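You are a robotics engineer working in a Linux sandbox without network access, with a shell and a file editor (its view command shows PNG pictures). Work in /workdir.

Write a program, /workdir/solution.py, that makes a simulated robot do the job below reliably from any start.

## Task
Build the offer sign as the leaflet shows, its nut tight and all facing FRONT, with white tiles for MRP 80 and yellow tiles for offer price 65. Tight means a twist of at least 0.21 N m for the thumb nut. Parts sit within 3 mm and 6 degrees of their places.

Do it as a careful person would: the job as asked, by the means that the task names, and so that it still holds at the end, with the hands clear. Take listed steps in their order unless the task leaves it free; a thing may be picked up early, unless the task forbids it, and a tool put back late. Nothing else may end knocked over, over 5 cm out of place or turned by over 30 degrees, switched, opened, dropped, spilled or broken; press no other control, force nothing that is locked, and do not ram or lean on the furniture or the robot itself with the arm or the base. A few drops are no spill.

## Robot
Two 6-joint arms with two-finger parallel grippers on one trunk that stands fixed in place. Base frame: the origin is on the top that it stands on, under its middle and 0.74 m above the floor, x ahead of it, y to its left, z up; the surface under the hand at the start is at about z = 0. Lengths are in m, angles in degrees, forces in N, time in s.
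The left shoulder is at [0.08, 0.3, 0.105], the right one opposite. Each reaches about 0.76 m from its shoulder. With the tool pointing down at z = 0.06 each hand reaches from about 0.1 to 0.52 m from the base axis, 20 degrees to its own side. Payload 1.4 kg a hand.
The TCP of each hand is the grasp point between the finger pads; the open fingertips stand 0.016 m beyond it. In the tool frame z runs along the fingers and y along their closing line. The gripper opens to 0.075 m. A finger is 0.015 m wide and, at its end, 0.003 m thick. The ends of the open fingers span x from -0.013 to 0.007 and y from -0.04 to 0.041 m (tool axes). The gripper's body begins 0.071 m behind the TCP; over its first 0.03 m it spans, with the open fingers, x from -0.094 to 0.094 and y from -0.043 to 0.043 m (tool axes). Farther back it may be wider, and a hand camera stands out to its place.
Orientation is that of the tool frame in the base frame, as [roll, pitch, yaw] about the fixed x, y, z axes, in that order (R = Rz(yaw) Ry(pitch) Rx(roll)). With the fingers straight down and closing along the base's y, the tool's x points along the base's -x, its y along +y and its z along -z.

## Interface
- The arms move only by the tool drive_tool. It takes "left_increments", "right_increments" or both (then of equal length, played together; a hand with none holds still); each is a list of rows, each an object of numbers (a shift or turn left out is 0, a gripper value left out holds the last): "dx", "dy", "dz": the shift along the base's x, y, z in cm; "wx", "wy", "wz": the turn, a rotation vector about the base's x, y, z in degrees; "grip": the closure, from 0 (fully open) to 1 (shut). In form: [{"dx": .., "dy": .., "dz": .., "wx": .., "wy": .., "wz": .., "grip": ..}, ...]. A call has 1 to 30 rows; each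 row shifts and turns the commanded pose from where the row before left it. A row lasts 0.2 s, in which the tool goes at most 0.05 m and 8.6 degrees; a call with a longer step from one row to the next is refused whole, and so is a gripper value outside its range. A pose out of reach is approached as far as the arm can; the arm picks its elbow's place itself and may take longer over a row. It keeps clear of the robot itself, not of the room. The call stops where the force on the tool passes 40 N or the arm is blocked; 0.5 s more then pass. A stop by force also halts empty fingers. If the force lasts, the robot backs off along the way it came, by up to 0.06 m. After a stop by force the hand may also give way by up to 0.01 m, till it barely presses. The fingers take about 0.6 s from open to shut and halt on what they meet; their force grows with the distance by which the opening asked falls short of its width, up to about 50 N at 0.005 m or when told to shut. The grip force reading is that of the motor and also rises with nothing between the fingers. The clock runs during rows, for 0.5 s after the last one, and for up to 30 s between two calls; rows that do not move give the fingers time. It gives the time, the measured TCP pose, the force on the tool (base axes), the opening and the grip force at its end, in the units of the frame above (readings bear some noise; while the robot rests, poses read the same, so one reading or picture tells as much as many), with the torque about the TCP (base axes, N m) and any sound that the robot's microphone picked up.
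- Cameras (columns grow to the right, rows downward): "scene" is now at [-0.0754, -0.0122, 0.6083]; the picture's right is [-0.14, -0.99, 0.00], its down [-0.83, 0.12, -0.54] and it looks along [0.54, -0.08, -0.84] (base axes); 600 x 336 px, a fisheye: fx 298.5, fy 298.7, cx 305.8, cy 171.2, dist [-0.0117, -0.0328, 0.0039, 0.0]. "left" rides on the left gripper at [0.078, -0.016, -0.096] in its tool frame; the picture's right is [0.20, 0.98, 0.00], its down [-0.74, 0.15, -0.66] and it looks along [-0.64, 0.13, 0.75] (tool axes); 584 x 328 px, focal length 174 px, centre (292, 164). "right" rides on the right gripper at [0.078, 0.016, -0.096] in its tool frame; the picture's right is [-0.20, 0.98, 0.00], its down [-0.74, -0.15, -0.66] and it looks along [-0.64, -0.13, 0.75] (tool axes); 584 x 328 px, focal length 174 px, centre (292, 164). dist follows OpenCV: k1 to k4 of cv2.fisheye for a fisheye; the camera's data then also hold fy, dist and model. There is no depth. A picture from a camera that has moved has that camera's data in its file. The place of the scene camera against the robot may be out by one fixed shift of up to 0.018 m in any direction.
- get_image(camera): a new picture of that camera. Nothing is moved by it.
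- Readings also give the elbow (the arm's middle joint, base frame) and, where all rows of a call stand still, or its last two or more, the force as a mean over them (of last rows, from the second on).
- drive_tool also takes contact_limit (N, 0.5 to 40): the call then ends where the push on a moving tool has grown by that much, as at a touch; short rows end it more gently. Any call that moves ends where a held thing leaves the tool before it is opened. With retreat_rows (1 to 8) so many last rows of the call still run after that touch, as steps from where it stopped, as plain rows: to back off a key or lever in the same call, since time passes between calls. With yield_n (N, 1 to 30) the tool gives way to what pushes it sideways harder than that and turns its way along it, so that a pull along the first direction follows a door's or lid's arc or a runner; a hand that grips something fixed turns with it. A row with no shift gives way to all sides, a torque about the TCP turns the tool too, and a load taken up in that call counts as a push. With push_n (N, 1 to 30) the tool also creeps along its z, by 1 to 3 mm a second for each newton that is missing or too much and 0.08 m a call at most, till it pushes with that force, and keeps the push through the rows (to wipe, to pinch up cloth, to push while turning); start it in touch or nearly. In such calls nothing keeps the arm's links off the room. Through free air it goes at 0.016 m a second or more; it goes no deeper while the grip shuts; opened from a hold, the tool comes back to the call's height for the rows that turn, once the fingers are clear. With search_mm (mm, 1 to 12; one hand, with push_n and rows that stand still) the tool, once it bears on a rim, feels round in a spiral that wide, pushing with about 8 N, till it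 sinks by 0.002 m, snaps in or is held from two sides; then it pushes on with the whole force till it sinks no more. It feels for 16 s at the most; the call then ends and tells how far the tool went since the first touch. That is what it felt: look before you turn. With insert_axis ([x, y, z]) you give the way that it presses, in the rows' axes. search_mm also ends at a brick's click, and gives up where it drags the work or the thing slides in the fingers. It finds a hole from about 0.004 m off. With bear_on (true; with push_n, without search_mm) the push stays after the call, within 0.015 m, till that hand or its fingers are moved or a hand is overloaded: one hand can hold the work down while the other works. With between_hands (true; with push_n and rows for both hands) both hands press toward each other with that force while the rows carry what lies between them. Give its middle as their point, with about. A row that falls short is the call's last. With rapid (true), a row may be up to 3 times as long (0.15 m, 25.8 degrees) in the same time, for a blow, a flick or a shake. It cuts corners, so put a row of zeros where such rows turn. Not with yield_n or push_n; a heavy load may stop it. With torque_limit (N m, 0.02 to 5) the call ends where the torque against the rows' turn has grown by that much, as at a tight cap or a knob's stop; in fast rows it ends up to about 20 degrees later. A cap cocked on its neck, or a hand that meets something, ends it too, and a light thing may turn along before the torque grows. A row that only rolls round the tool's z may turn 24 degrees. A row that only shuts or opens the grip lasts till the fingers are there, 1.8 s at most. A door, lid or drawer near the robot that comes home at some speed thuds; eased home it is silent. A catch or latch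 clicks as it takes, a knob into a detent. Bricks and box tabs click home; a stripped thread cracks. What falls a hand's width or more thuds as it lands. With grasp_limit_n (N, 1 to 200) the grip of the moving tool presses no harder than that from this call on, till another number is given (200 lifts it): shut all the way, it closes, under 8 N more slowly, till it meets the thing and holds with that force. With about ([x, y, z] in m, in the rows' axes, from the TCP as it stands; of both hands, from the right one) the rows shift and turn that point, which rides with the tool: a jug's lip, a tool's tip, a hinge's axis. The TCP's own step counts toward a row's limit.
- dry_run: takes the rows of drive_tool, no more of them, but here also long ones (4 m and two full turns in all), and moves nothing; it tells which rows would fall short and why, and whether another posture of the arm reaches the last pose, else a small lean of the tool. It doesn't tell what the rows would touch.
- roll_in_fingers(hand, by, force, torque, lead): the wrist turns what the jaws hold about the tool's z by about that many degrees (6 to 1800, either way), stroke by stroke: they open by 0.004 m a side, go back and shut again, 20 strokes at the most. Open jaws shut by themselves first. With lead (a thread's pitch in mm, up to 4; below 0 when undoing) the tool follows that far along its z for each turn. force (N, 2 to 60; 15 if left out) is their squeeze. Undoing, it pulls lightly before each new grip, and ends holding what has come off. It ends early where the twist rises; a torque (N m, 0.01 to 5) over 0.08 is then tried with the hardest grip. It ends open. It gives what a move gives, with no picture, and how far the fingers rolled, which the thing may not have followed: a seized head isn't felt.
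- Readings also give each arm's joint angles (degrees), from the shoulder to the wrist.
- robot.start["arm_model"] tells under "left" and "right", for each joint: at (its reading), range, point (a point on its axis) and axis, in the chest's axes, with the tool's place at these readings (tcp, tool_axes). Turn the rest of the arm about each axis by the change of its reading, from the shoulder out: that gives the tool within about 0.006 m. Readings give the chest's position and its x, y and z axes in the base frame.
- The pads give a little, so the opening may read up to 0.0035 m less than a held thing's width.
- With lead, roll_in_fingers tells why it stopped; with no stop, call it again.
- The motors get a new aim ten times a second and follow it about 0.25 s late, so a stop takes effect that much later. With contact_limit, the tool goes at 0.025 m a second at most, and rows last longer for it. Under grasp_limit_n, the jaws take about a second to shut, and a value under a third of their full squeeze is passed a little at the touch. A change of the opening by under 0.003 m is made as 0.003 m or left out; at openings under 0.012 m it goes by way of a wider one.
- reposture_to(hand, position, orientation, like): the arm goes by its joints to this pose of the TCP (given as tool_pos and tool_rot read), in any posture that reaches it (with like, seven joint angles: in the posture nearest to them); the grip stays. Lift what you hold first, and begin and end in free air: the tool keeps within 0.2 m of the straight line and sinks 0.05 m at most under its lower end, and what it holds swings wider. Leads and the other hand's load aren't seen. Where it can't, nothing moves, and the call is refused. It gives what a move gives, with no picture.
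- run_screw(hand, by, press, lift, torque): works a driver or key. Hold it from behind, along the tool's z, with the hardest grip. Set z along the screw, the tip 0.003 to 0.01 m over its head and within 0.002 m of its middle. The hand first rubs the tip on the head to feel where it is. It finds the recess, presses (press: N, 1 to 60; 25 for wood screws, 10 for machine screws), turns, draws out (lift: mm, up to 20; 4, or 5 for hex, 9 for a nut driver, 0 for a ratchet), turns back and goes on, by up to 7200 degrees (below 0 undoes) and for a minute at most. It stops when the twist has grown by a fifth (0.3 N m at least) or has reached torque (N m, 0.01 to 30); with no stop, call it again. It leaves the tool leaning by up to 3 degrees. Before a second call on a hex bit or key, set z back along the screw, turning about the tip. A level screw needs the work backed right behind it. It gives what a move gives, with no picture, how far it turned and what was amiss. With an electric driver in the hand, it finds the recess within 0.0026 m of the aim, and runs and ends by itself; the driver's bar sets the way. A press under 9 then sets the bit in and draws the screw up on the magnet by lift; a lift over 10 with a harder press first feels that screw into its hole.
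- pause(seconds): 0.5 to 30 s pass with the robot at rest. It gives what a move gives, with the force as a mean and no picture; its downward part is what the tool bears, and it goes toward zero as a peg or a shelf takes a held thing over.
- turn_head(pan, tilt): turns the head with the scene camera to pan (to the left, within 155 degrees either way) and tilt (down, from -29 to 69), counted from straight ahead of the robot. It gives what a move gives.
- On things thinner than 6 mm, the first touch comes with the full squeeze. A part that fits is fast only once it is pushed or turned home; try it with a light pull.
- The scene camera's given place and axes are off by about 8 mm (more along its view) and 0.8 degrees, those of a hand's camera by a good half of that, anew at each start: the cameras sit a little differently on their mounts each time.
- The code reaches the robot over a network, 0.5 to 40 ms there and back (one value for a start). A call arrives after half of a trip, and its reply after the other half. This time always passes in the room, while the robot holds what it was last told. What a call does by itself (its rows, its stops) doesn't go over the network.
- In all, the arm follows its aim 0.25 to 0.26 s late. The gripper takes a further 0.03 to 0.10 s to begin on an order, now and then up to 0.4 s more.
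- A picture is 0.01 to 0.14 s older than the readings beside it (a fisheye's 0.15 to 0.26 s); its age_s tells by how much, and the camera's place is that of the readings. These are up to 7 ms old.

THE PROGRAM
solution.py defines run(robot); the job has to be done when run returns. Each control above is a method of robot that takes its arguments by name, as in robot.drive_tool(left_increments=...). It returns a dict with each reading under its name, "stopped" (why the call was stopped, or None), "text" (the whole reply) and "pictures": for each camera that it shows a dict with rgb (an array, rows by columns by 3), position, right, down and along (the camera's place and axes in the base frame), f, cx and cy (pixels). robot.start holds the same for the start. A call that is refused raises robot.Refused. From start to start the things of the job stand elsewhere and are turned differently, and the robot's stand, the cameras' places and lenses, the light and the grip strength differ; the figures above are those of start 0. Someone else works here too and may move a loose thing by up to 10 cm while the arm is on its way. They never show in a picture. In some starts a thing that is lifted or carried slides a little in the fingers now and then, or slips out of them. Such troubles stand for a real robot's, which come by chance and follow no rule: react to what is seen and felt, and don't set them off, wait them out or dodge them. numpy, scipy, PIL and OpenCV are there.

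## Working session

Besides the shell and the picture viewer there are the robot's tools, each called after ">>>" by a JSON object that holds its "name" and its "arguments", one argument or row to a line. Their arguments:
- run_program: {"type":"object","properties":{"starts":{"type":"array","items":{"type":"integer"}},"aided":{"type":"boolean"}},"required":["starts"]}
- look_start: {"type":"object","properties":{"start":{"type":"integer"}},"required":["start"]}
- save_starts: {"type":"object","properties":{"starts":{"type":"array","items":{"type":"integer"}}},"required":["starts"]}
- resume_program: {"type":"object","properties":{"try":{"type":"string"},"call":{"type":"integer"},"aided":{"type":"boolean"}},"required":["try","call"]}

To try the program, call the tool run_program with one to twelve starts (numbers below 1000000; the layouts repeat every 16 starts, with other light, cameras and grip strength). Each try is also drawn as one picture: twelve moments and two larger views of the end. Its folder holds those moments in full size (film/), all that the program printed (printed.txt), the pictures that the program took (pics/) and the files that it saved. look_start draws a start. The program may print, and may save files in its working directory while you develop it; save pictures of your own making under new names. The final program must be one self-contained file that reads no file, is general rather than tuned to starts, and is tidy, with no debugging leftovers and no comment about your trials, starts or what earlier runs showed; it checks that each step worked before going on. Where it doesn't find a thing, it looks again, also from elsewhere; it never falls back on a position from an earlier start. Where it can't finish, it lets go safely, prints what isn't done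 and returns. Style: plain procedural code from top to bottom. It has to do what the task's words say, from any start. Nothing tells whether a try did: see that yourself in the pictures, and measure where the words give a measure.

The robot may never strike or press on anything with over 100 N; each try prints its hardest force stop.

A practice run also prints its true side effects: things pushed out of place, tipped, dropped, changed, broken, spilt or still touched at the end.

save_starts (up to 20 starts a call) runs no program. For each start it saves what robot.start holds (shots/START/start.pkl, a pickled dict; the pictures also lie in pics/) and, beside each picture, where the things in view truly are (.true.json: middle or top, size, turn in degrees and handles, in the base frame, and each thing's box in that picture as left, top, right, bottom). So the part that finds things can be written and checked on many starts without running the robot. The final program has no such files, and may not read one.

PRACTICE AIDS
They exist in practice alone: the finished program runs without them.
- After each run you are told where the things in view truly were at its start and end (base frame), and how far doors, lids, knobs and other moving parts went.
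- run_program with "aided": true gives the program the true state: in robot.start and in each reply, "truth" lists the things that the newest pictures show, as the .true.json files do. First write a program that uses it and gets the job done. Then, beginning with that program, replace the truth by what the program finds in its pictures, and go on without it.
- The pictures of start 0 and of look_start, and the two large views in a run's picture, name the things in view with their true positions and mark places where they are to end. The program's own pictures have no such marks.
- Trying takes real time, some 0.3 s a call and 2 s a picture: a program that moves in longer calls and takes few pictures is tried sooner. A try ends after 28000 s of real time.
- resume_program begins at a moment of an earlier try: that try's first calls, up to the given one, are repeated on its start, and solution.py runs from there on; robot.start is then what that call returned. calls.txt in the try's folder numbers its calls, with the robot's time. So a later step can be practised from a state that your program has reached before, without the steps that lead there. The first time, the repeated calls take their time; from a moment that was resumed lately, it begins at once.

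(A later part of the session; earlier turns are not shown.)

```bash
cd /workdir && wc -l src/* && cat src/n_build.py
```

```text
    86 src/a_math.py
   101 src/b_arm.py
   155 src/c_parts.py
    39 src/d_hand.py
   129 src/e_pic.py
   170 src/f_filter.py
   157 src/g_fit.py
   134 src/h_find.py
   129 src/i_move.py
   195 src/j_plan.py
   167 src/k_seek.py
   218 src/l_hold.py
   309 src/m_site.py
   372 src/n_build.py
  2361 total
from m_site import *
# ---------------------------------------------------------------- fitting a part into its seat

LINED_UP = {"rail": spread_of(0.35, 0.35, 1.2, 1.2, 1.2, 0.6), "header": spread_of(0.4, 0.4, 1.2, 1.2, 0.4, 0.15),
            "column": spread_of(0.35, 0.35, 1.2, 1.2, 1.2, 20), "nut": spread_of(0.35, 0.35, 1.2, 1.2, 1.2, 20),
            "white": spread_of(0.4, 0.4, 1.2, 1.2, 1.2, 1), "yellow": spread_of(0.4, 0.4, 1.2, 1.2, 1.2, 1)}
SLIDES = ((0.3, 0.3), (2, 3), (6, 10), (15, 25))  # of a part in the fingers: millimetres and degrees


def tips_of(name):
    """The points of a part that have to enter."""
    return np.outer((-LEG_X, LEG_X) if name == "header" else (0,), X)


def heights_over(s, name, pose):
    return apply(inverse(pose) @ pose_of(s, name), tips_of(name))[:, 2]


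def shoulder_way(s, name):
    """Twist of a held part, in its own frame, for a turn of the shoulder."""
    thing = s.things[name]
    return adjoint(inverse(thing.pose)) @ joint_twists(thing.parent, s.arms[thing.parent].q)[:, 1]


def post_observer(s, name, mouth, depth, shunned):
    """Brings the other hand's camera to where it sees the part and its seat across the holding hand's view.

    Lines of sight near the shunned ones count for little. Gives the cameras to work with.
    """
    hand = parent_of(s, name)
    along = sight_of(s, hand, mouth)
    points = PART_SKINS[s.things[name].kind]
    spots = np.vstack([apply(pose_of(s, name), points[::len(points) // 12 + 1]), apply(mouth, np.repeat(tips_of(name), 6, 0))])
    coming = [(label, raised(pose, height), solids) for label, pose, solids in hand_bodies(s, hand)
              for height in (0.05, -depth / 2, -depth - 0.015)]

    def across(sight):
        fresh = np.prod([ramp(sight @ old, 1.05, 0.3) for old in shunned[-2:]], axis=0)
        return fresh * np.linalg.norm(np.cross(sight, along), axis=1) * from_aside(sight) * ramp(-sight[:, 2], 0, 0.45)

    if go_to_view(s, [OTHER[hand]], spots, across, coming) is None:
        return [hand]
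    shunned.append(sight_of(s, OTHER[hand], mouth))
    return [hand, OTHER[hand]]


def sight_of(s, hand, pose):
    line = (pose - pose_of(s, hand + " camera"))[:3, 3]
    return line / np.linalg.norm(line)


def see_in_hand(s, name, parent, cameras, wanted, slides):
    """Looks how a held part lies to its seat; gives the number of cameras that show it well.

    Till that is the number wanted, more and more slide in the fingers is allowed for.
    """
    for distance, angle in slides:
        allow_for_slide(s, name, distance, angle)
        fits = [look(s, camera).fits for camera in cameras]
        count = sum(fits_well(fit[name]) for fit in fits)
        if count >= wanted:
            break
    seats = [fit[parent] for fit in fits if fit[parent] is not None]
    if seats and max(fit.share for fit in seats) < 0.3:
        raise Setback(f"the {parent} isn't where it was")
    return count


def line_up(s, name, parent, mouth, cameras, wanted):
    """Sets the part just over the mouth, where a dip of the shoulder alone takes it in."""
    thing = s.things[name]

    def goal():
        way = shoulder_way(s, name)
        lowest = (way[2] + np.cross(way[3:], tips_of(name))[:, 2]).max()
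        return pose_of(s, parent) @ mouth @ from_twist(0.003 * way / lowest)

    move_part(s, name, raised(goal(), 0.002), pace=0.5, rest=2)
    for attempt in range(4):
        settle(s, thing.parent, goal(), thing.pose, LINED_UP[thing.kind])
        wanted = see_in_hand(s, name, parent, cameras, wanted, SLIDES[:3])
        if not wanted:
            raise Setback(f"the {name} can't be made out in the fingers")
        off = to_twist(inverse(goal()) @ pose_of(s, name))
        note("lined", name, off, s)
        if attempt and (np.abs(off) < 1.3 * LINED_UP[thing.kind]).all():
            return
    settle(s, thing.parent, goal(), thing.pose, LINED_UP[thing.kind])


def dip(s, name, mouth, depth):
    """Lowers a part by the shoulder alone: while the other joints stick, it keeps its line."""
    hand = parent_of(s, name)
    arm, sink = s.arms[hand], -(heights_over(s, name, mouth).mean() + depth) / shoulder_way(s, name)[2]
    shoulder = np.eye(6)[1] * (sink + arm.sticks[1, 1] - arm.sticks[:, 1].mean())
    drive(s, hand, [arm.q + arm.sticks.mean(0) + share * shoulder for share in (0.4, 0.6, 0.8, 1)], rest=3)
    note("dip", hand, inverse(mouth) @ pose_of(s, name), s)


def lower(s, name, mouth, depth):
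    """Lets a part that has entered down till it is on its seat or catches."""
    while heights_over(s, name, mouth).max() > -depth + 0.0015:
        height = heights_over(s, name, mouth).mean()
        aim = max(height - (0.009 if height > -0.02 else 0.025), -depth - 0.003)
        move_part(s, name, raised(mouth, aim), pace=0.3, rest=3)
        note("lower", parent_of(s, name), aim * 1e3, inverse(mouth) @ pose_of(s, name), s)
        if height - heights_over(s, name, mouth).mean() < max(0.3 * (height - aim), MM):
            return


def confirm(s, name, cameras):
    """Makes sure that a part shows where it has been put; if it doesn't, it counts as lost."""
    if any([fits_well(look(s, camera).fits[name]) for camera in cameras]):
        return
    for weigh in (from_aside, from_above):
        if fits_well(inspect(s, apply(pose_of(s, name), PART_SKINS[s.things[name].kind]), weigh).fits[name]):
            return
    forget(s, name)
    raise Setback(f"the {name} isn't where it was put")


def insert(s, name, parent, seat):
    """Takes a held part into its seat and lets go of it. Where it catches on the way, it is lined up there anew."""
    def mouth():
        return pose_of(s, parent) @ raised(seat, depth)

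    hand, depth, ledge, shunned = parent_of(s, name), RIMS[parent] - seat[2, 3], 0.0, []
    park(s, OTHER[hand])
    carry_to(s, name, raised(mouth(), 0.018))
    see_in_hand(s, name, parent, [hand], 1, SLIDES[1:3])
    for attempt in range(6):
        if attempt % 3 == 0:
            cameras = post_observer(s, name, mouth(), depth, shunned)
            count = see_in_hand(s, name, parent, cameras, 1, SLIDES[1:])
        if attempt == 0 and (name == "header" or count < len(cameras) and name != "nut"):
            cameras = post_observer(s, name, mouth(), depth, shunned)
            count = see_in_hand(s, name, parent, cameras, 1, SLIDES[1:])
        line_up(s, name, parent, raised(seat, depth + ledge), cameras, max(count, 1))
        checkpoint(s, f"{name[-3:].strip()}{attempt}".replace(" ", ""))
        dip(s, name, raised(mouth(), ledge), min(0.0055, depth + ledge))
        allow_for_slide(s, name, 1.5, 1.5)
        look(s, cameras[-1])
        if heights_over(s, name, mouth()).max() < ledge - 0.002:
            lower(s, name, mouth(), depth)
        heights = heights_over(s, name, mouth())
        if heights.max() < -depth + 0.003:
            break
        note("NOT IN", name, heights * 1e3)
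        ledge = heights.max() if heights.max() < -0.008 and attempt % 3 < 2 else 0.0
        move_part(s, name, raised(pose_of(s, name), ledge + 0.007 - heights.min()), pace=0.3)
    else:
        raise Setback(f"the {name} doesn't go in")
    let_go(s, name, parent, seat, spread_of(0.5, 0.5, 2, 1.5, 0.7, 1.5 * (name not in ROUND)))
    loosen(s, "foot", spread_of(0.5, 0.5, 0, 0, 0, 0.4))
    confirm(s, name, cameras[::-1])
    note("placed", name, inverse(seat) @ s.things[name].pose, s)


def is_seated(s, name, parent, seat):
    """The rail's turn about the rod is left to be set when the nut is on."""
    if parent_of(s, name) != parent:
        return False
    off = to_twist(inverse(seat) @ s.things[name].pose)
    return (np.abs(off) < spread_of(2.5, 2.5, 2.2, 5, 3, 3 if parent == "rail" else 360)).all()


def clear_the_way(s, steps):
    """Gets the foot, and the parts of the next two steps, to where they can be worked with."""
    if parent_of(s, "rail") != "foot" and not foot_is_placed(s):
        locate(s, *LOOSE)
        if not s.rail_checked:
            check_rail_front(s)
            park(s, *HANDS)
        place_foot(s, steps)
    for k, (name, parent, seat) in enumerate(steps[:2]):
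        if parent_of(s, name) == "table" and name in LOOSE:
            if name == "rail" and not s.rail_checked:
                check_rail_front(s)
            later = as_built(s, pose_of(s, "foot"), steps[:k])
            if needs_detour(later, name, station(later, parent, seat)):
                set_aside(s, name, later, station(later, parent, seat))
                locate(s, name)


def mount(s, steps):
    """Does the first of the steps: fetches the part and seats it."""
    name, parent, seat = steps[0]
    if parent_of(s, name) not in HANDS:
        locate(s, "foot", name)
        if is_seated(s, name, parent, seat):
            return
        clear_the_way(s, steps)
        carry = best_carry(s, name, station_of(s, name), station(s, parent, seat))
        if carry is None:
            raise Setback(f"no hand can take the {name} to its seat")
        pick(s, name, carry)
    insert(s, name, parent, seat)
    if not is_seated(s, name, parent, seat):
        raise Setback(f"the {name} doesn't sit right")


# ---------------------------------------------------------------- the nut

NUT_PITCH = 0.00125
SNUG, TIGHT = 0.22, 0.52  # readings of the twist; about 0.1 N m of them is the wrist's own friction
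SQUARE = 1.2 * DEG  # the most by which the rail may be turned against the foot


def fingertip_height(s, hand):
    tips = FINGER_TIP + [0, s.arms[hand].width / 2, 0]
    return apply(pose_of(s, hand), np.vstack([tips, tips * [1, -1, 1]]))[:, 2].min()


def reach_for_nut(s):
    """Brings the open fingers round the nut on the rod; gives the hand, and the sag that it has to allow for."""
    nut = pose_of(s, "nut")
    approach(s, "nut", screwing_hand(nut), inverse(nut) @ screwing_poses(nut, STROKE), 0.04, HOLDS["nut"].opening)
    return SimpleNamespace(hand=screwing_hand(nut), sag=0.0)


def turn_nut(s, grip, angles, force, limit):
    """One stroke through the angles, with the fingertips clear of the rail; tells whether the twist reached the limit."""
    def way(start, end):
        steps = np.linspace(start, end, int(abs(end - start) / (6 * DEG)) + 2)[1:]
        return within_reach(s, hand, screwing_poses(raised(pose_of(s, "nut"), grip.sag), steps))

    hand, nut = grip.hand, s.things["nut"]
    follow_freely(s, hand, way(-s.arms[hand].q[5], angles[0]))
    for _ in range(3):
        low = pose_of(s, "nut")[2, 3] + FINGERTIP_RISE - fingertip_height(s, hand)
        grip.sag += 0.7 * low
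        if abs(low) > 0.0015:
            follow(s, hand, way(angles[0], angles[0]), rest=2)
        else:
            break
    grasp(s, "nut", hand, force)
    for start, end in zip(angles, angles[1:]):
        follow(s, hand, way(start, end), rest=2)
        twist = abs(s.reading[hand + "_ft_torque"][2])
        if twist > limit:
            break
    note("stroke", hand, end / DEG, twist, s, (fingertip_height(s, hand) - pose_of(s, "nut")[2, 3]) * 1e3, grip.sag * 1e3)
    nut.pose[2, 3] = max(nut.pose[2, 3] + NUT_PITCH * (end - angles[0]) / (2 * np.pi), NUT_SEAT)
    relax(s, hand)
    set_opening(s, hand, 0.046)
    return twist > limit


def find_rail_turn(s):
    """Seeks the rail at all angles to which the nut may have dragged it, and enters it there."""
    park(s, *HANDS)
    pic, yaws = look(s, "scene"), yaw_of(s.things["rail"].pose) + np.arange(-130, 46) * DEG
    points = apply(turn(2, yaws), face_points(np.linspace(-0.13, 0.13, 27), 0, NUT_SEAT - 0.004))
    red = sample(pic.maps[..., RED], project(pic, apply(relative(s, "foot", pic.camera)[0], points))).mean(1)
    yaw = yaws[ndimage.uniform_filter1d(red, 15).argmax()]
    enter(s, "rail", "foot", shift(0, 0, RAIL_SEAT) @ turn(2, yaw), spread_of(0.5, 0.5, 0.3, 0.3, 0.3, 3))
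    note("rail turn", yaw / DEG, red.max())
    if not fits_well(fit_picture(s, pic, ["rail"])["rail"]):
        raise Setback("the rail can't be made out on the rod")


def leave_nut(s, grip):
    """Draws the hand up, and looks how high the nut sits and how the rail is turned."""
    enter(s, "nut", "foot", s.things["nut"].pose, spread_of(0.2, 0.2, 2, 0.3, 0.3, 0))
    loosen(s, "foot", spread_of(1, 1, 0, 0, 0, 1.5))
    loosen(s, "rail", spread_of(0, 0, 0, 0, 0, 2))
    line_to(s, grip.hand, raised(pose_of(s, grip.hand), 0.035), pace=0.6, rest=2)
    if in_doubt("rail", look(s, grip.hand).fits["rail"]):
        find_rail_turn(s)
    inspect(s, apply(pose_of(s, "nut"), PART_SKINS["nut"]), from_aside)
    note("nut", "nut", s.things["nut"].pose, s.things["rail"].pose, s)


def rail_is_square(s):
    return abs(yaw_of(s.things["rail"].pose)) < SQUARE


def square_rail(s):
    """Turns the rail about the rod to face the foot's front, having slackened the nut."""
    if s.things["nut"].pose[2, 3] < NUT_SEAT + 0.002:
        grip, s.nut_snug = reach_for_nut(s), False
        turn_nut(s, grip, np.array([-STROKE, STROKE]), 200, np.inf)
        leave_nut(s, grip)
    for _ in range(5):
        if rail_is_square(s):
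            return
        hand, end = take_for_drag(s, "rail", pose_of(s, "rail") @ turn(2, -yaw_of(s.things["rail"].pose)))
        hold = relative(s, hand, "rail")[0]
        follow(s, hand, within_reach(s, hand, level_path(pose_of(s, "rail"), end)[1:] @ hold), pace=0.3, rest=2)
        settle(s, hand, end, inverse(hold), spread_of(1, 1, 2, 2, 2, 0.4))
        let_go_of_rail(s)
        look(s, hand)
        note("squared", "rail", s.things["rail"].pose, s)
    raise Setback("the rail doesn't get square")


def let_go_of_rail(s):
    yaw = yaw_of(relative(s, "rail", "foot")[0])
    let_go(s, "rail", "foot", shift(0, 0, RAIL_SEAT) @ turn(2, yaw), spread_of(0.5, 0.5, 0.3, 0.3, 0.3, 3))


def tighten_nut(s):
    """Runs the nut down in a light grip, then draws it tight in the hardest one."""
    if not rail_is_square(s):
        square_rail(s)
    grip = reach_for_nut(s)
    for _ in range(22):
        s.nut_snug = s.nut_snug or turn_nut(s, grip, np.linspace(STROKE, -STROKE, 4), 20, SNUG)
    tight = any(turn_nut(s, grip, np.arange(40, -41, -4) * DEG, 200, TIGHT) for _ in range(3))
    leave_nut(s, grip)
    if not tight or s.things["nut"].pose[2, 3] > NUT_SEAT + 0.002:
        s.nut_snug = False
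        raise Setback("the nut isn't tight on the rail")
    if not rail_is_square(s):
        raise Setback("the rail has turned with the nut")


# ---------------------------------------------------------------- the job

PRICES = [("white", "8"), ("white", "0"), ("yellow", "6"), ("yellow", "5")]


def recover(s):
    """Frees both hands from whatever they are at; a carried part stays in the fingers."""
    for hand, arm in s.arms.items():
        if held_by(s, hand) == "foot":
            let_go_of_foot(s)
        if held_by(s, hand) == "rail" and parent_of(s, "nut") == "foot":
            let_go_of_rail(s)
        if not held_by(s, hand) and arm.width < 0.033:
            set_opening(s, hand, arm.width + 0.02)
        for _ in range(5):
            cramped = arm_room(s, hand, arm.q, arm.width, obstacles(s, HANDS), load_of(s, hand)) < 0.008
            if cramped and pose_of(s, hand)[2, 3] < 0.27:
                line_to(s, hand, raised(pose_of(s, hand), 0.03), pace=0.4)


def persist(s, action, *arguments):
    """Does an action, and after a setback does it again."""
    for attempt in range(8):
        try:
            if attempt:
                recover(s)
            return action(s, *arguments)
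        except (Setback, s.robot.Refused) as setback:
            print(f"Setback: {setback}")
            note("SETBACK", setback)
    raise Setback(f"{action.__name__} failed")


def build(s):
    rouse(s)
    persist(s, survey)
    tiles = persist(s, read_tiles, PRICES)
    steps = [("column", "foot", shift(0, 0, FOOT_TOP)), ("rail", "foot", shift(0, 0, RAIL_SEAT)),
             ("nut", "foot", shift(0, 0, THREAD_START))]
    steps += [(name, "rail", shift(x, 0, SLOT_FLOOR)) for name, x in zip(tiles, SLOT_X)]
    steps += [("header", "rail", shift(0, 0, SLOT_FLOOR))]
    for k, (name, _, _) in enumerate(steps):
        checkpoint(s, f"step{k}")
        persist(s, mount, steps[k:])
        if name == "nut":
            persist(s, tighten_nut)
    park(s, *HANDS)


def run(robot):
    s = dev_state(robot)
    try:
        build(s)
    except Setback as setback:
        print(f"Not done: {setback}")
```

```bash
cd /workdir && cat src/m_site.py && cat dev/n.sh && cat dev/hook.py
```

```text
from l_hold import *
# ---------------------------------------------------------------- where to build
# The arms reach over the rod only in a narrow ring, and only with the rail pointing roughly their way.

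STROKE = 75 * DEG  # the nut is turned from this far to one side to as far to the other
FINGERTIP_RISE = 0.006  # over the nut's underside, while it is turned
NEAR_YAW = 4 * DEG


def level_path(start, end):
    move, angle = (end - start)[:2, 3], wrap(yaw_of(end) - yaw_of(start))
    t = np.linspace(0, 1, int(max(np.linalg.norm(move) / 0.02, abs(angle) / (10 * DEG))) + 2)
    return shift(t * move[0], t * move[1], 0) @ start @ turn(2, t * angle)


def turned_like(pose, other):
    return shift(*np.moveaxis(pose[..., :3, 3], -1, 0)) @ turn(2, yaw_of(other))


def in_the_way(s, path, berth=0.012):
    skins = {name: apply(pose_of(s, name), PART_SKINS[name]) for name in LOOSE[1:] if parent_of(s, name) == "table"}
    return [name for name, points in skins.items()
            if depth_in(MODELS["foot"].solids[:1], apply(inverse(path), points * [1, 1, 0] + 0.01 * Z)).max() > -berth]


def keeps_clear(s, path):
    """Whether the foot, along this path, keeps off all that isn't to be moved."""
    room = clearance(s, obstacles(s, HANDS, PARTS[:2] + list(ROUND)), apply(path, PART_SKINS["foot"][::2]), floor=1).min(-1)
    return room.min() > min(0.012, room[0] - 0.002)


def as_built(s, site, steps):
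    """A copy of the estimate with the foot at the site and the steps done."""
    things = {name: SimpleNamespace(**vars(thing)) for name, thing in s.things.items()}
    things["foot"].pose = site
    for name, parent, seat in steps:
        things[name].parent, things[name].pose = parent, seat
    return SimpleNamespace(**{**vars(s), "things": things})


def screwing_hand(site):
    return min(HANDS, key=lambda hand: np.linalg.norm((site - BASE[hand])[:2, 3]))


def screwing_poses(nut, angles):
    """Tool poses round the nut, at these angles from the arm's own plane."""
    outward = (nut - BASE[screwing_hand(nut)])[:2, 3]
    return shift(*nut[:3, 3] + (FINGERTIP_RISE + 0.016) * Z) @ turn(2, np.arctan2(outward[1], outward[0]) + angles) @ DOWN


def screwing_margin(s, site):
    hand, strokes = screwing_hand(site), screwing_poses(raised(site, THREAD_START), np.linspace(-STROKE, STROKE, 7))
    margin = joint_margin(motor_angles(s, hand, strokes)).min()
    if margin <= 0:
        return margin
    q = within_reach(s, hand, raised(strokes, np.array([[0], [0.04]])))
    return min(margin, arm_room(s, hand, q, HOLDS["nut"].opening, obstacles(s, HANDS, LOOSE)).min() / 0.015 - 0.4)


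def carry_cost(carry):
    return 4 * (1 - carry.margin) ** 2 + 0.2 * (carry.margin - carry.worth) if carry else np.inf


def building_cost(s, site, steps, blocking, budget):
    """What speaks against building at the site: tight margins and extra moves; infinite beyond the budget."""
    t, total = as_built(s, site, steps), 0.0
    for name, parent, seat in reversed(steps):
        goal, cost = station(t, parent, seat), np.inf
        least = max(1 - np.sqrt(max(budget - total, 0) / 4), 0.1)
        if name not in blocking:
            t.things[name] = s.things[name]
            cost = carry_cost(best_carry(t, name, station_of(t, name), goal, least))
        if name in LOOSE and cost > 0.8:
            cost = min(cost, carry_cost(best_carry(t, name, goal, goal, least)) + 0.6 * (name not in blocking))
        total += cost
        if total == np.inf:
            break
        if name in blocking:
            del t.things[name]
    return total


def choose_site(s, steps):
    """The pose of the foot at which the whole sign is built with least trouble."""
    start, count = pose_of(s, "foot"), 1200
    former = start if s.site is None else s.site
    bases = np.array([BASE[hand] for hand in HANDS])[s.random.integers(2, size=count)]
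    sites = bases @ turn(2, s.random.uniform(-1.9, 1.9, count)) @ shift(s.random.uniform(0.18, 0.3, count), 0, -bases[:, 2, 3])
    sites = np.concatenate([[start, former, turned_like(former, start)], turned_like(sites[:250], start),
                            sites[250:] @ turn(2, s.random.uniform(-np.pi, np.pi, count - 250))])
    sign = as_built(s, np.eye(4), steps)
    points = np.vstack([apply(pose_of(sign, name), PART_SKINS[name][::3]) for name in ("foot", "rail", "header")])
    rooms, options = clearance(s, obstacles(s, [], LOOSE), apply(sites, points), floor=1).min(-1), []
    for k in np.flatnonzero(rooms > np.r_[0.005, 0.012, 0.012, np.full(count, 0.018)]):
        path, margin = level_path(start, sites[k]), screwing_margin(s, sites[k])
        if margin > 0 and keeps_clear(s, path):
            angle = abs(wrap(yaw_of(sites[k]) - yaw_of(start)))
            blocking = in_the_way(s, path, 0.012 + 0.015 * (angle > DEG)) if k else []
            effort = (0.4 + 2 * np.linalg.norm((sites[k] - start)[:2, 3])) * (k > 0) + (0.4 + 0.5 * angle) * (angle > DEG)
            options.append((effort + 0.6 * len(blocking) + 3 * (1 - margin) ** 2, k, blocking))
    best, best_cost = None, 14.0
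    for effort, k, blocking in sorted(options):
        cost = effort + building_cost(s, sites[k], steps, blocking, best_cost - effort - 1) if effort + 1.3 < best_cost else np.inf
        if cost < best_cost:
            best, best_cost = sites[k], cost
            note("site", k, best, effort, cost, blocking)
    if best is None:
        raise Setback("there is no place to build the sign")
    return best


# ---------------------------------------------------------------- moving the foot
# It is too heavy to carry. It is slid by its rod, and turned by a push near one end of a long edge.

FOOT_LIFT = 13.5  # newtons of the foot's weight that the hand takes while it slides
STIFFNESS = np.array([80, 80, 80, 10, 10, 10])  # of the joints, N m a radian
PUSH_X, PIVOT_X, EDGE_Y = 0.053, 0.07, 0.0546  # pushed at PUSH_X, the foot turns about a point on the other side
PUSH_GAP = 0.008


def push_table(end, edge):
    """Poses of the shut fingers just off that end of that long edge of the foot."""
    finger, holds, dislikes = FINGER_SKIN + [0, 0.002, 0], [], []
    points = np.vstack([finger, finger * [1, -1, 1], HAND_SKINS["left"], HAND_SKINS["right"]])
    for yaw in np.arange(24) * 15 * DEG:
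        for lean in np.array([-24, -12, 0, 12, 24]) * DEG:
            hold = turn(2, yaw) @ turn(1, lean) @ DOWN
            hand = apply(hold, points)
            hand, hold = hand + (0.004 - hand[:, 2].min()) * Z, raised(hold, 0.004 - hand[:, 2].min())
            first = hand[np.argmin(edge * hand[:, 1] + 10 * np.maximum(hand[:, 2] - FOOT_TOP, 0))]
            move = np.array([end * PUSH_X, edge * (EDGE_Y + PUSH_GAP), first[2]]) - first
            if np.linalg.norm((hand + move)[:, :2], axis=1).min() > 0.03:
                holds.append([shift(*move) @ hold])
                dislikes.append(0.5 * abs(lean))
    return SimpleNamespace(width=0.004, opening=0.004, holds=np.array(holds), dislike=np.array(dislikes),
                           hover=np.full(len(holds), 0.05))


PUSH_HOLDS = {(end, edge): push_table(end, edge) for end in (-1, 1) for edge in (-1, 1)}


def force_lead(hand, q, force):
    """By how much the joints' command has to lead them for the tool to exert the force."""
    return force @ forward(hand, q)[:3, :3] @ joint_twists(hand, q)[:3] / STIFFNESS


def pressing_aim(s, hand, pose, force):
    arm, q = s.arms[hand], motor_angles(s, hand, pose)
    if np.isnan(q).any():
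        raise Setback("a pose is out of reach")
    lead = arm.sticks.mean(0) + np.diff(arm.sticks, axis=0)[0] / 2 * np.clip((q - arm.q) / (0.5 * DEG), -1, 1)
    return q + lead + force_lead(hand, q, force)


def ease_off(s, hand):
    arm = s.arms[hand]
    drive(s, hand, [arm.aim + share * (arm.q + arm.sticks.mean(0) - arm.aim) for share in (0.25, 0.5, 0.75)], pace=0.25)


def best_drag(s, name, kind, path, force=np.zeros(3)):
    """The hand and the hold with most margin all along the path; None if there is none.

    The force, in the part's frame, is what the hand will have to exert.
    """
    bodies, options = obstacles(s, HANDS, [name] + riders_of(s, name)), []
    for hand in HANDS:
        q = motor_angles(s, hand, path[:, None] @ kind.holds[:, 0])
        margins = joint_margin(q).min(0)
        dislike = kind.dislike + np.nan_to_num(np.abs(q[..., 4:]) @ [0.3, 0.06]).max(0)
        dislike = dislike + np.linalg.norm((path - BASE[hand])[:, :2, 3], axis=1).max() * 2
        rows = np.argsort(dislike - margins)[:30]
        rooms = [clear_margin(s, hand, name, station(s, "table", pose), kind, (rows, 0), bodies)
                 for pose in path[[0, len(path) // 2, -1]]]
        for row, margin in zip(rows, np.minimum(margins[rows], np.min(rooms, 0))):
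            lead = force_lead(hand, q[-1, row], path[-1, :3, :3] @ force)
            if margin > 0.3 and joint_room(q[-1, row] + lead) > 0:
                worth = margin - dislike[row] - 1.5 * np.abs(lead).max() + s.random.uniform(0, 0.1)
                options.append(SimpleNamespace(worth=worth, hand=hand, kind=kind, path=path, force=force,
                                               hold=kind.holds[row, 0], hover=kind.hover[row]))
    return max(options, key=lambda drag: drag.worth, default=None)


def take_for_drag(s, name, goal):
    """Grips a part that is to be moved level toward the goal; gives the hand and how far this one hold will do."""
    path = level_path(pose_of(s, name), goal)
    while (drag := best_drag(s, name, DRAG_HOLDS[name], path)) is None:
        if len(path) < 4:
            raise Setback(f"no hand can shift the {name}")
        path = path[:len(path) * 2 // 3]
    note("SLIDE", drag.hand, drag.hold @ DOWN, path[-1])
    approach(s, name, drag.hand, drag.hold, drag.hover, drag.kind.opening)
    grasp(s, name, drag.hand)
    hand_over(s, name, drag.hand)
    return drag.hand, path[-1]


def let_go_of_foot(s):
    let_go(s, "foot", "table", on_table(pose_of(s, "foot")), spread_of(4, 4, 0.1, 0.05, 0.05, 8))


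def slide_foot(s, goal):
    """Takes most of the foot's weight by its rod and slides it toward the goal."""
    hand, end = take_for_drag(s, "foot", goal)
    hold, lag, path = relative(s, hand, "foot")[0], np.zeros(3), level_path(pose_of(s, "foot"), end)
    drive(s, hand, [pressing_aim(s, hand, path[0] @ hold, share * FOOT_LIFT * Z) for share in (0.3, 0.6, 0.8, 1)], pace=0.25)
    for k in [*range(1, len(path) - 1), -1, -1, -1, -1]:
        drive(s, hand, [pressing_aim(s, hand, shift(*lag) @ path[k] @ hold, FOOT_LIFT * Z)], pace=0.25)
        lag += 0.5 * (path[k] - pose_of(s, "foot"))[:3, 3] * [1, 1, 0]
        note("slid", hand, s, k, inverse(path[k]) @ pose_of(s, "foot"), lag * 1e3)
        if np.linalg.norm(lag) > 0.03 or k < 0 and not differs(pose_of(s, "foot"), end, 0.004, 2 * DEG):
            break
    ease_off(s, hand)
    let_go_of_foot(s)
    look(s, hand)
    note("foot", "foot", s, inverse(end) @ pose_of(s, "foot"))


def best_push(s, angle):
    """The push that turns the foot by the angle, or part of it, with least in its way; None if there is none."""
    start, options = pose_of(s, "foot"), []
    for step in {np.clip(angle, -most, most) for most in (40 * DEG, 22 * DEG)}:
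        for edge in (-1, 1):
            end = -edge * int(np.sign(angle))
            pivot = shift(-end * PIVOT_X, 0, 0)
            path = start @ pivot @ turn(2, np.linspace(0, step, 9)) @ inverse(pivot)
            if keeps_clear(s, path):
                blocking = in_the_way(s, path, 0.02)
                t = SimpleNamespace(**{**vars(s), "things": {k: v for k, v in s.things.items() if k not in blocking}})
                push = best_drag(t, "foot", PUSH_HOLDS[end, edge], path, -12.0 * edge * Y)
                if push is not None:
                    push.worth += 3 * abs(step) - 2 * len(blocking) - 10 * np.linalg.norm((path[-1] - s.site)[:2, 3])
                    options.append((push, blocking))
    return max(options, key=lambda option: option[0].worth, default=(None, []))


def push_foot(s, push):
    """Leads the shut fingers along the arc of the pushed edge, pressing harder till the foot follows."""
    hand, inward, force = push.hand, push.force / np.linalg.norm(push.force), 0.0
    note("PUSH", hand, push.hold @ DOWN, inverse(push.path[0]) @ push.path[-1])
    approach(s, "foot", hand, push.hold, push.hover, push.kind.opening)
    path = pose_of(s, "foot") @ inverse(push.path[0]) @ push.path
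    tools, done = path @ shift(*(PUSH_GAP + 0.002) * inward) @ push.hold, 0
    stride = np.linalg.norm((tools[1] - tools[0])[:3, 3])
    for _ in range(25):
        k = min(done + int(0.008 / stride) + 1, len(path) - 1)
        normal = path[k, :3, :3] @ inward
        try:
            drive(s, hand, [pressing_aim(s, hand, tools[k], force * normal)], pace=0.25, rest=2)
        except Setback:
            break
        behind = (tools - pose_of(s, hand))[:, :3, 3] @ normal
        done, force = np.abs(behind).argmin(), force + min(200 * behind[k], 2.5)
        note("pushed", hand, s, k, done, force, (tools[k] - pose_of(s, hand))[:3, 3] * 1e3)
        if behind[-1] < 0.0015 or force > 20:
            break
    ease_off(s, hand)
    enter(s, "foot", "table", path[done], spread_of(8, 8, 0.1, 0.05, 0.05, 6))
    line_to(s, hand, raised(shift(*-0.008 * normal) @ pose_of(s, hand), 0.004), pace=0.5)
    line_to(s, hand, raised(pose_of(s, hand), 0.05), pace=0.6, rest=2)
    look(s, hand)
    note("foot", "foot", s, inverse(path[-1]) @ pose_of(s, "foot"))


def turning_spot(s):
    """The spot near the site with most room all round for turning the foot."""
    spots = shift(*np.mgrid[0.2:0.36:0.02, -0.26:0.27:0.02].reshape(2, -1), 0)
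    circle = apply(turn(2, np.arange(24) * 15 * DEG), [0.15, 0, 0.01])
    room = clearance(s, obstacles(s, HANDS, LOOSE), apply(spots, circle), floor=1).min(-1)
    return spots[np.argmax(room - 0.03 * np.linalg.norm((spots - s.site)[:, :2, 3], axis=1))]


def clear_path(s, steps, blocking, path):
    """Sets the blocking parts aside, off this path of the foot and off its way on to the site."""
    yard = [("yard", pose, [cylinder(0.09, 0, 0.02)]) for pose in [*path, *level_path(path[-1], s.site)]]
    for k, (name, parent, seat) in enumerate(steps):
        if name in blocking:
            later = as_built(s, s.site, steps[:k])
            set_aside(s, name, later, station(later, parent, seat), yard)
            locate(s, *LOOSE)


def place_foot(s, steps):
    """Chooses where to build and brings the foot there, a push or a slide at a time."""
    s.site = choose_site(s, steps)
    for _ in range(20):
        if foot_is_placed(s):
            return
        foot = pose_of(s, "foot")
        angle = wrap(yaw_of(s.site) - yaw_of(foot))
        push, blocking = best_push(s, angle) if abs(angle) > NEAR_YAW else (None, [])
        path = level_path(foot, turned_like(turning_spot(s) if abs(angle) > NEAR_YAW else s.site, foot))
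        if push is None and not (differs(foot, path[-1], 0.008, 1) and keeps_clear(s, path)):
            break
        if push is None:
            blocking = in_the_way(s, path)
        if blocking:
            clear_path(s, steps, blocking, push.path if push else path)
        elif push:
            push_foot(s, push)
        else:
            slide_foot(s, path[-1])
        locate(s, *LOOSE)
        if not blocking and not differs(pose_of(s, "foot"), s.site, 1, 3 * NEAR_YAW):
            s.site = choose_site(s, steps)
    raise Setback("the foot stays short of its place")


def foot_is_placed(s):
    return s.site is not None and not differs(pose_of(s, "foot"), s.site, 0.008, NEAR_YAW)
#!/bin/bash
# n.sh run start [from to]
f=$(ls -d /workdir/runs/0*$1_start$2)/notes.txt
if [ -z "$3" ]; then grep -v "look\|found\|read tile\|CHECK\|slid\|pushed\|stroke [a-z]* -75 0.[01]" $f | sed 's/  */ /g' | cut -c1-150
else awk -v a=$3 -v b=$4 '{n=substr($1,2)+0; if(n>=a&&n<=b)print}' $f | sed 's/  */ /g' | cut -c1-170; fi
# ---- development logging
import pickle, copy, time
np.set_printoptions(precision=2,suppress=True,linewidth=200)
TN={'sign foot':'foot','price rail':'rail','sign column':'column','thumb nut':'nut','header board':'header'}
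for _k,_n in enumerate(['zero','three','eight','five','six','seven']): TN[_n+' tile']='tile %d'%_k
U=np.array([1e3,1e3,1e3,57.3,57.3,57.3])
def truth_poses(truth):
    out={}
    for t in truth or []:
        if t['name'] in TN:
            c=t['centre']; out[TN[t['name']]]=shift(c[0],c[1],c[2]-t['size'][2]/2)@turn(2,t['yaw']*DEG)
    return out
def freeze(s):
    st=copy.copy(s); st.robot=None; st.clutter=None; st.reading={a:b for a,b in st.reading.items() if a!='pictures'}
    st.things={a:SimpleNamespace(**{**vars(b),'model':None}) for a,b in st.things.items()}
    return pickle.dumps(st)
SPY=[None]
class Spy:
    def __init__(self,robot):
        self.robot=robot; self.start=robot.start; self.Refused=robot.Refused; self.n=0; self.s=None; self.truth={}; self.log=open('log.pkl','wb'); self.notes=open('notes.txt','w'); SPY[0]=self; self.t0=time.time()
    def __getattr__(self,name):
        def call(**k):
            state=freeze(self.s) if name=='get_image' and self.s is not None else None
            r=getattr(self.robot,name)(**k); self.n+=1
            self.truth.update(truth_poses(r.get('truth')))
            rr=dict(r)
            if rr.get('pictures'): rr['pictures']={c:{**p,'rgb':cv2.imencode('.png',p['rgb'])[1]} for c,p in rr['pictures'].items()}
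            pickle.dump(dict(n=self.n,name=name,args=k,reply=rr,state=state),self.log); self.log.flush()
            return r
        return call
def fitline(fits): return ' '.join(f"{n.replace('tile ','t')[:4]}:{f.share:.2f}{'' if fits_well(f) else '!'}" for n,f in fits.items() if f is not None)
def err(s,name):
    T=SPY[0] and SPY[0].truth.get(name)
    if T is None or name not in s.things: return None
    P=pose_of(s,name); return np.r_[(P[:3,3]-T[:3,3])*1e3,wrap(yaw_of(P)-yaw_of(T))/DEG*(name not in ROUND)].round(1)
def short(s,h):
    r=s.reading; return f"F={np.array(r.get(h+'_mean force',r[h+'_wrist_force'])).round(1)} T={r[h+'_ft_torque']} w={r[h+'_width']*1e3:.1f}"
def note(*a):
    out=[]
    if SPY[0] is None and not __import__('os').environ.get('V'): return
    for x in a:
        if isinstance(x,SimpleNamespace) and hasattr(x,'fits'): out.append('   look '+x.camera[:5]+' '+fitline(x.fits))
        elif isinstance(x,SimpleNamespace) and hasattr(x,'arms'):
            if len(a)>1 and isinstance(a[1],str) and a[1] in PARTS: out.append(f'err {err(x,a[1])}')
            if len(a)>1 and isinstance(a[1],str) and a[1] in HANDS: out.append(short(x,a[1]))
        elif isinstance(x,np.ndarray) and x.shape==(6,): out.append(str((x*U).round(1)))
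        elif isinstance(x,np.ndarray) and x.shape==(4,4): out.append(str((to_twist(x)*U).round(1)))
        elif isinstance(x,float): out.append(f'{x:.3g}')
        else: out.append(str(x))
    p=SPY[0]
    if p is None: print(*out)
    else: print(f'#{p.n} {time.time()-p.t0:.0f}s',*out,file=p.notes,flush=True)
def checkpoint(s,label):
    open(f'ck_{label}.pkl','wb').write(pickle.dumps((freeze(s),s.robot.n,s.robot.truth))); note('CHECKPOINT',label)
def thaw(data):
    s=pickle.loads(data)
    for t in s.things.values(): t.model=MODELS.get(t.kind)
    if np.ndim(s.heights): s.clutter=2*CELL*(ndimage.distance_transform_edt(s.heights[...,None]<=np.arange(60)*2*CELL)-0.5)
    return s
def restore(robot,run,label):
    import glob
    data,n,truth=pickle.load(open(glob.glob(f'/workdir/runs/{run}/ck_{label}.pkl')[0],'rb'))
    s=thaw(data); s.robot=Spy(robot); s.robot.n=n; s.robot.truth=truth; s.robot.s=s
    return s
def dev_state(robot):
    robot=Spy(robot); s=new_state(robot); robot.s=s; return s
```

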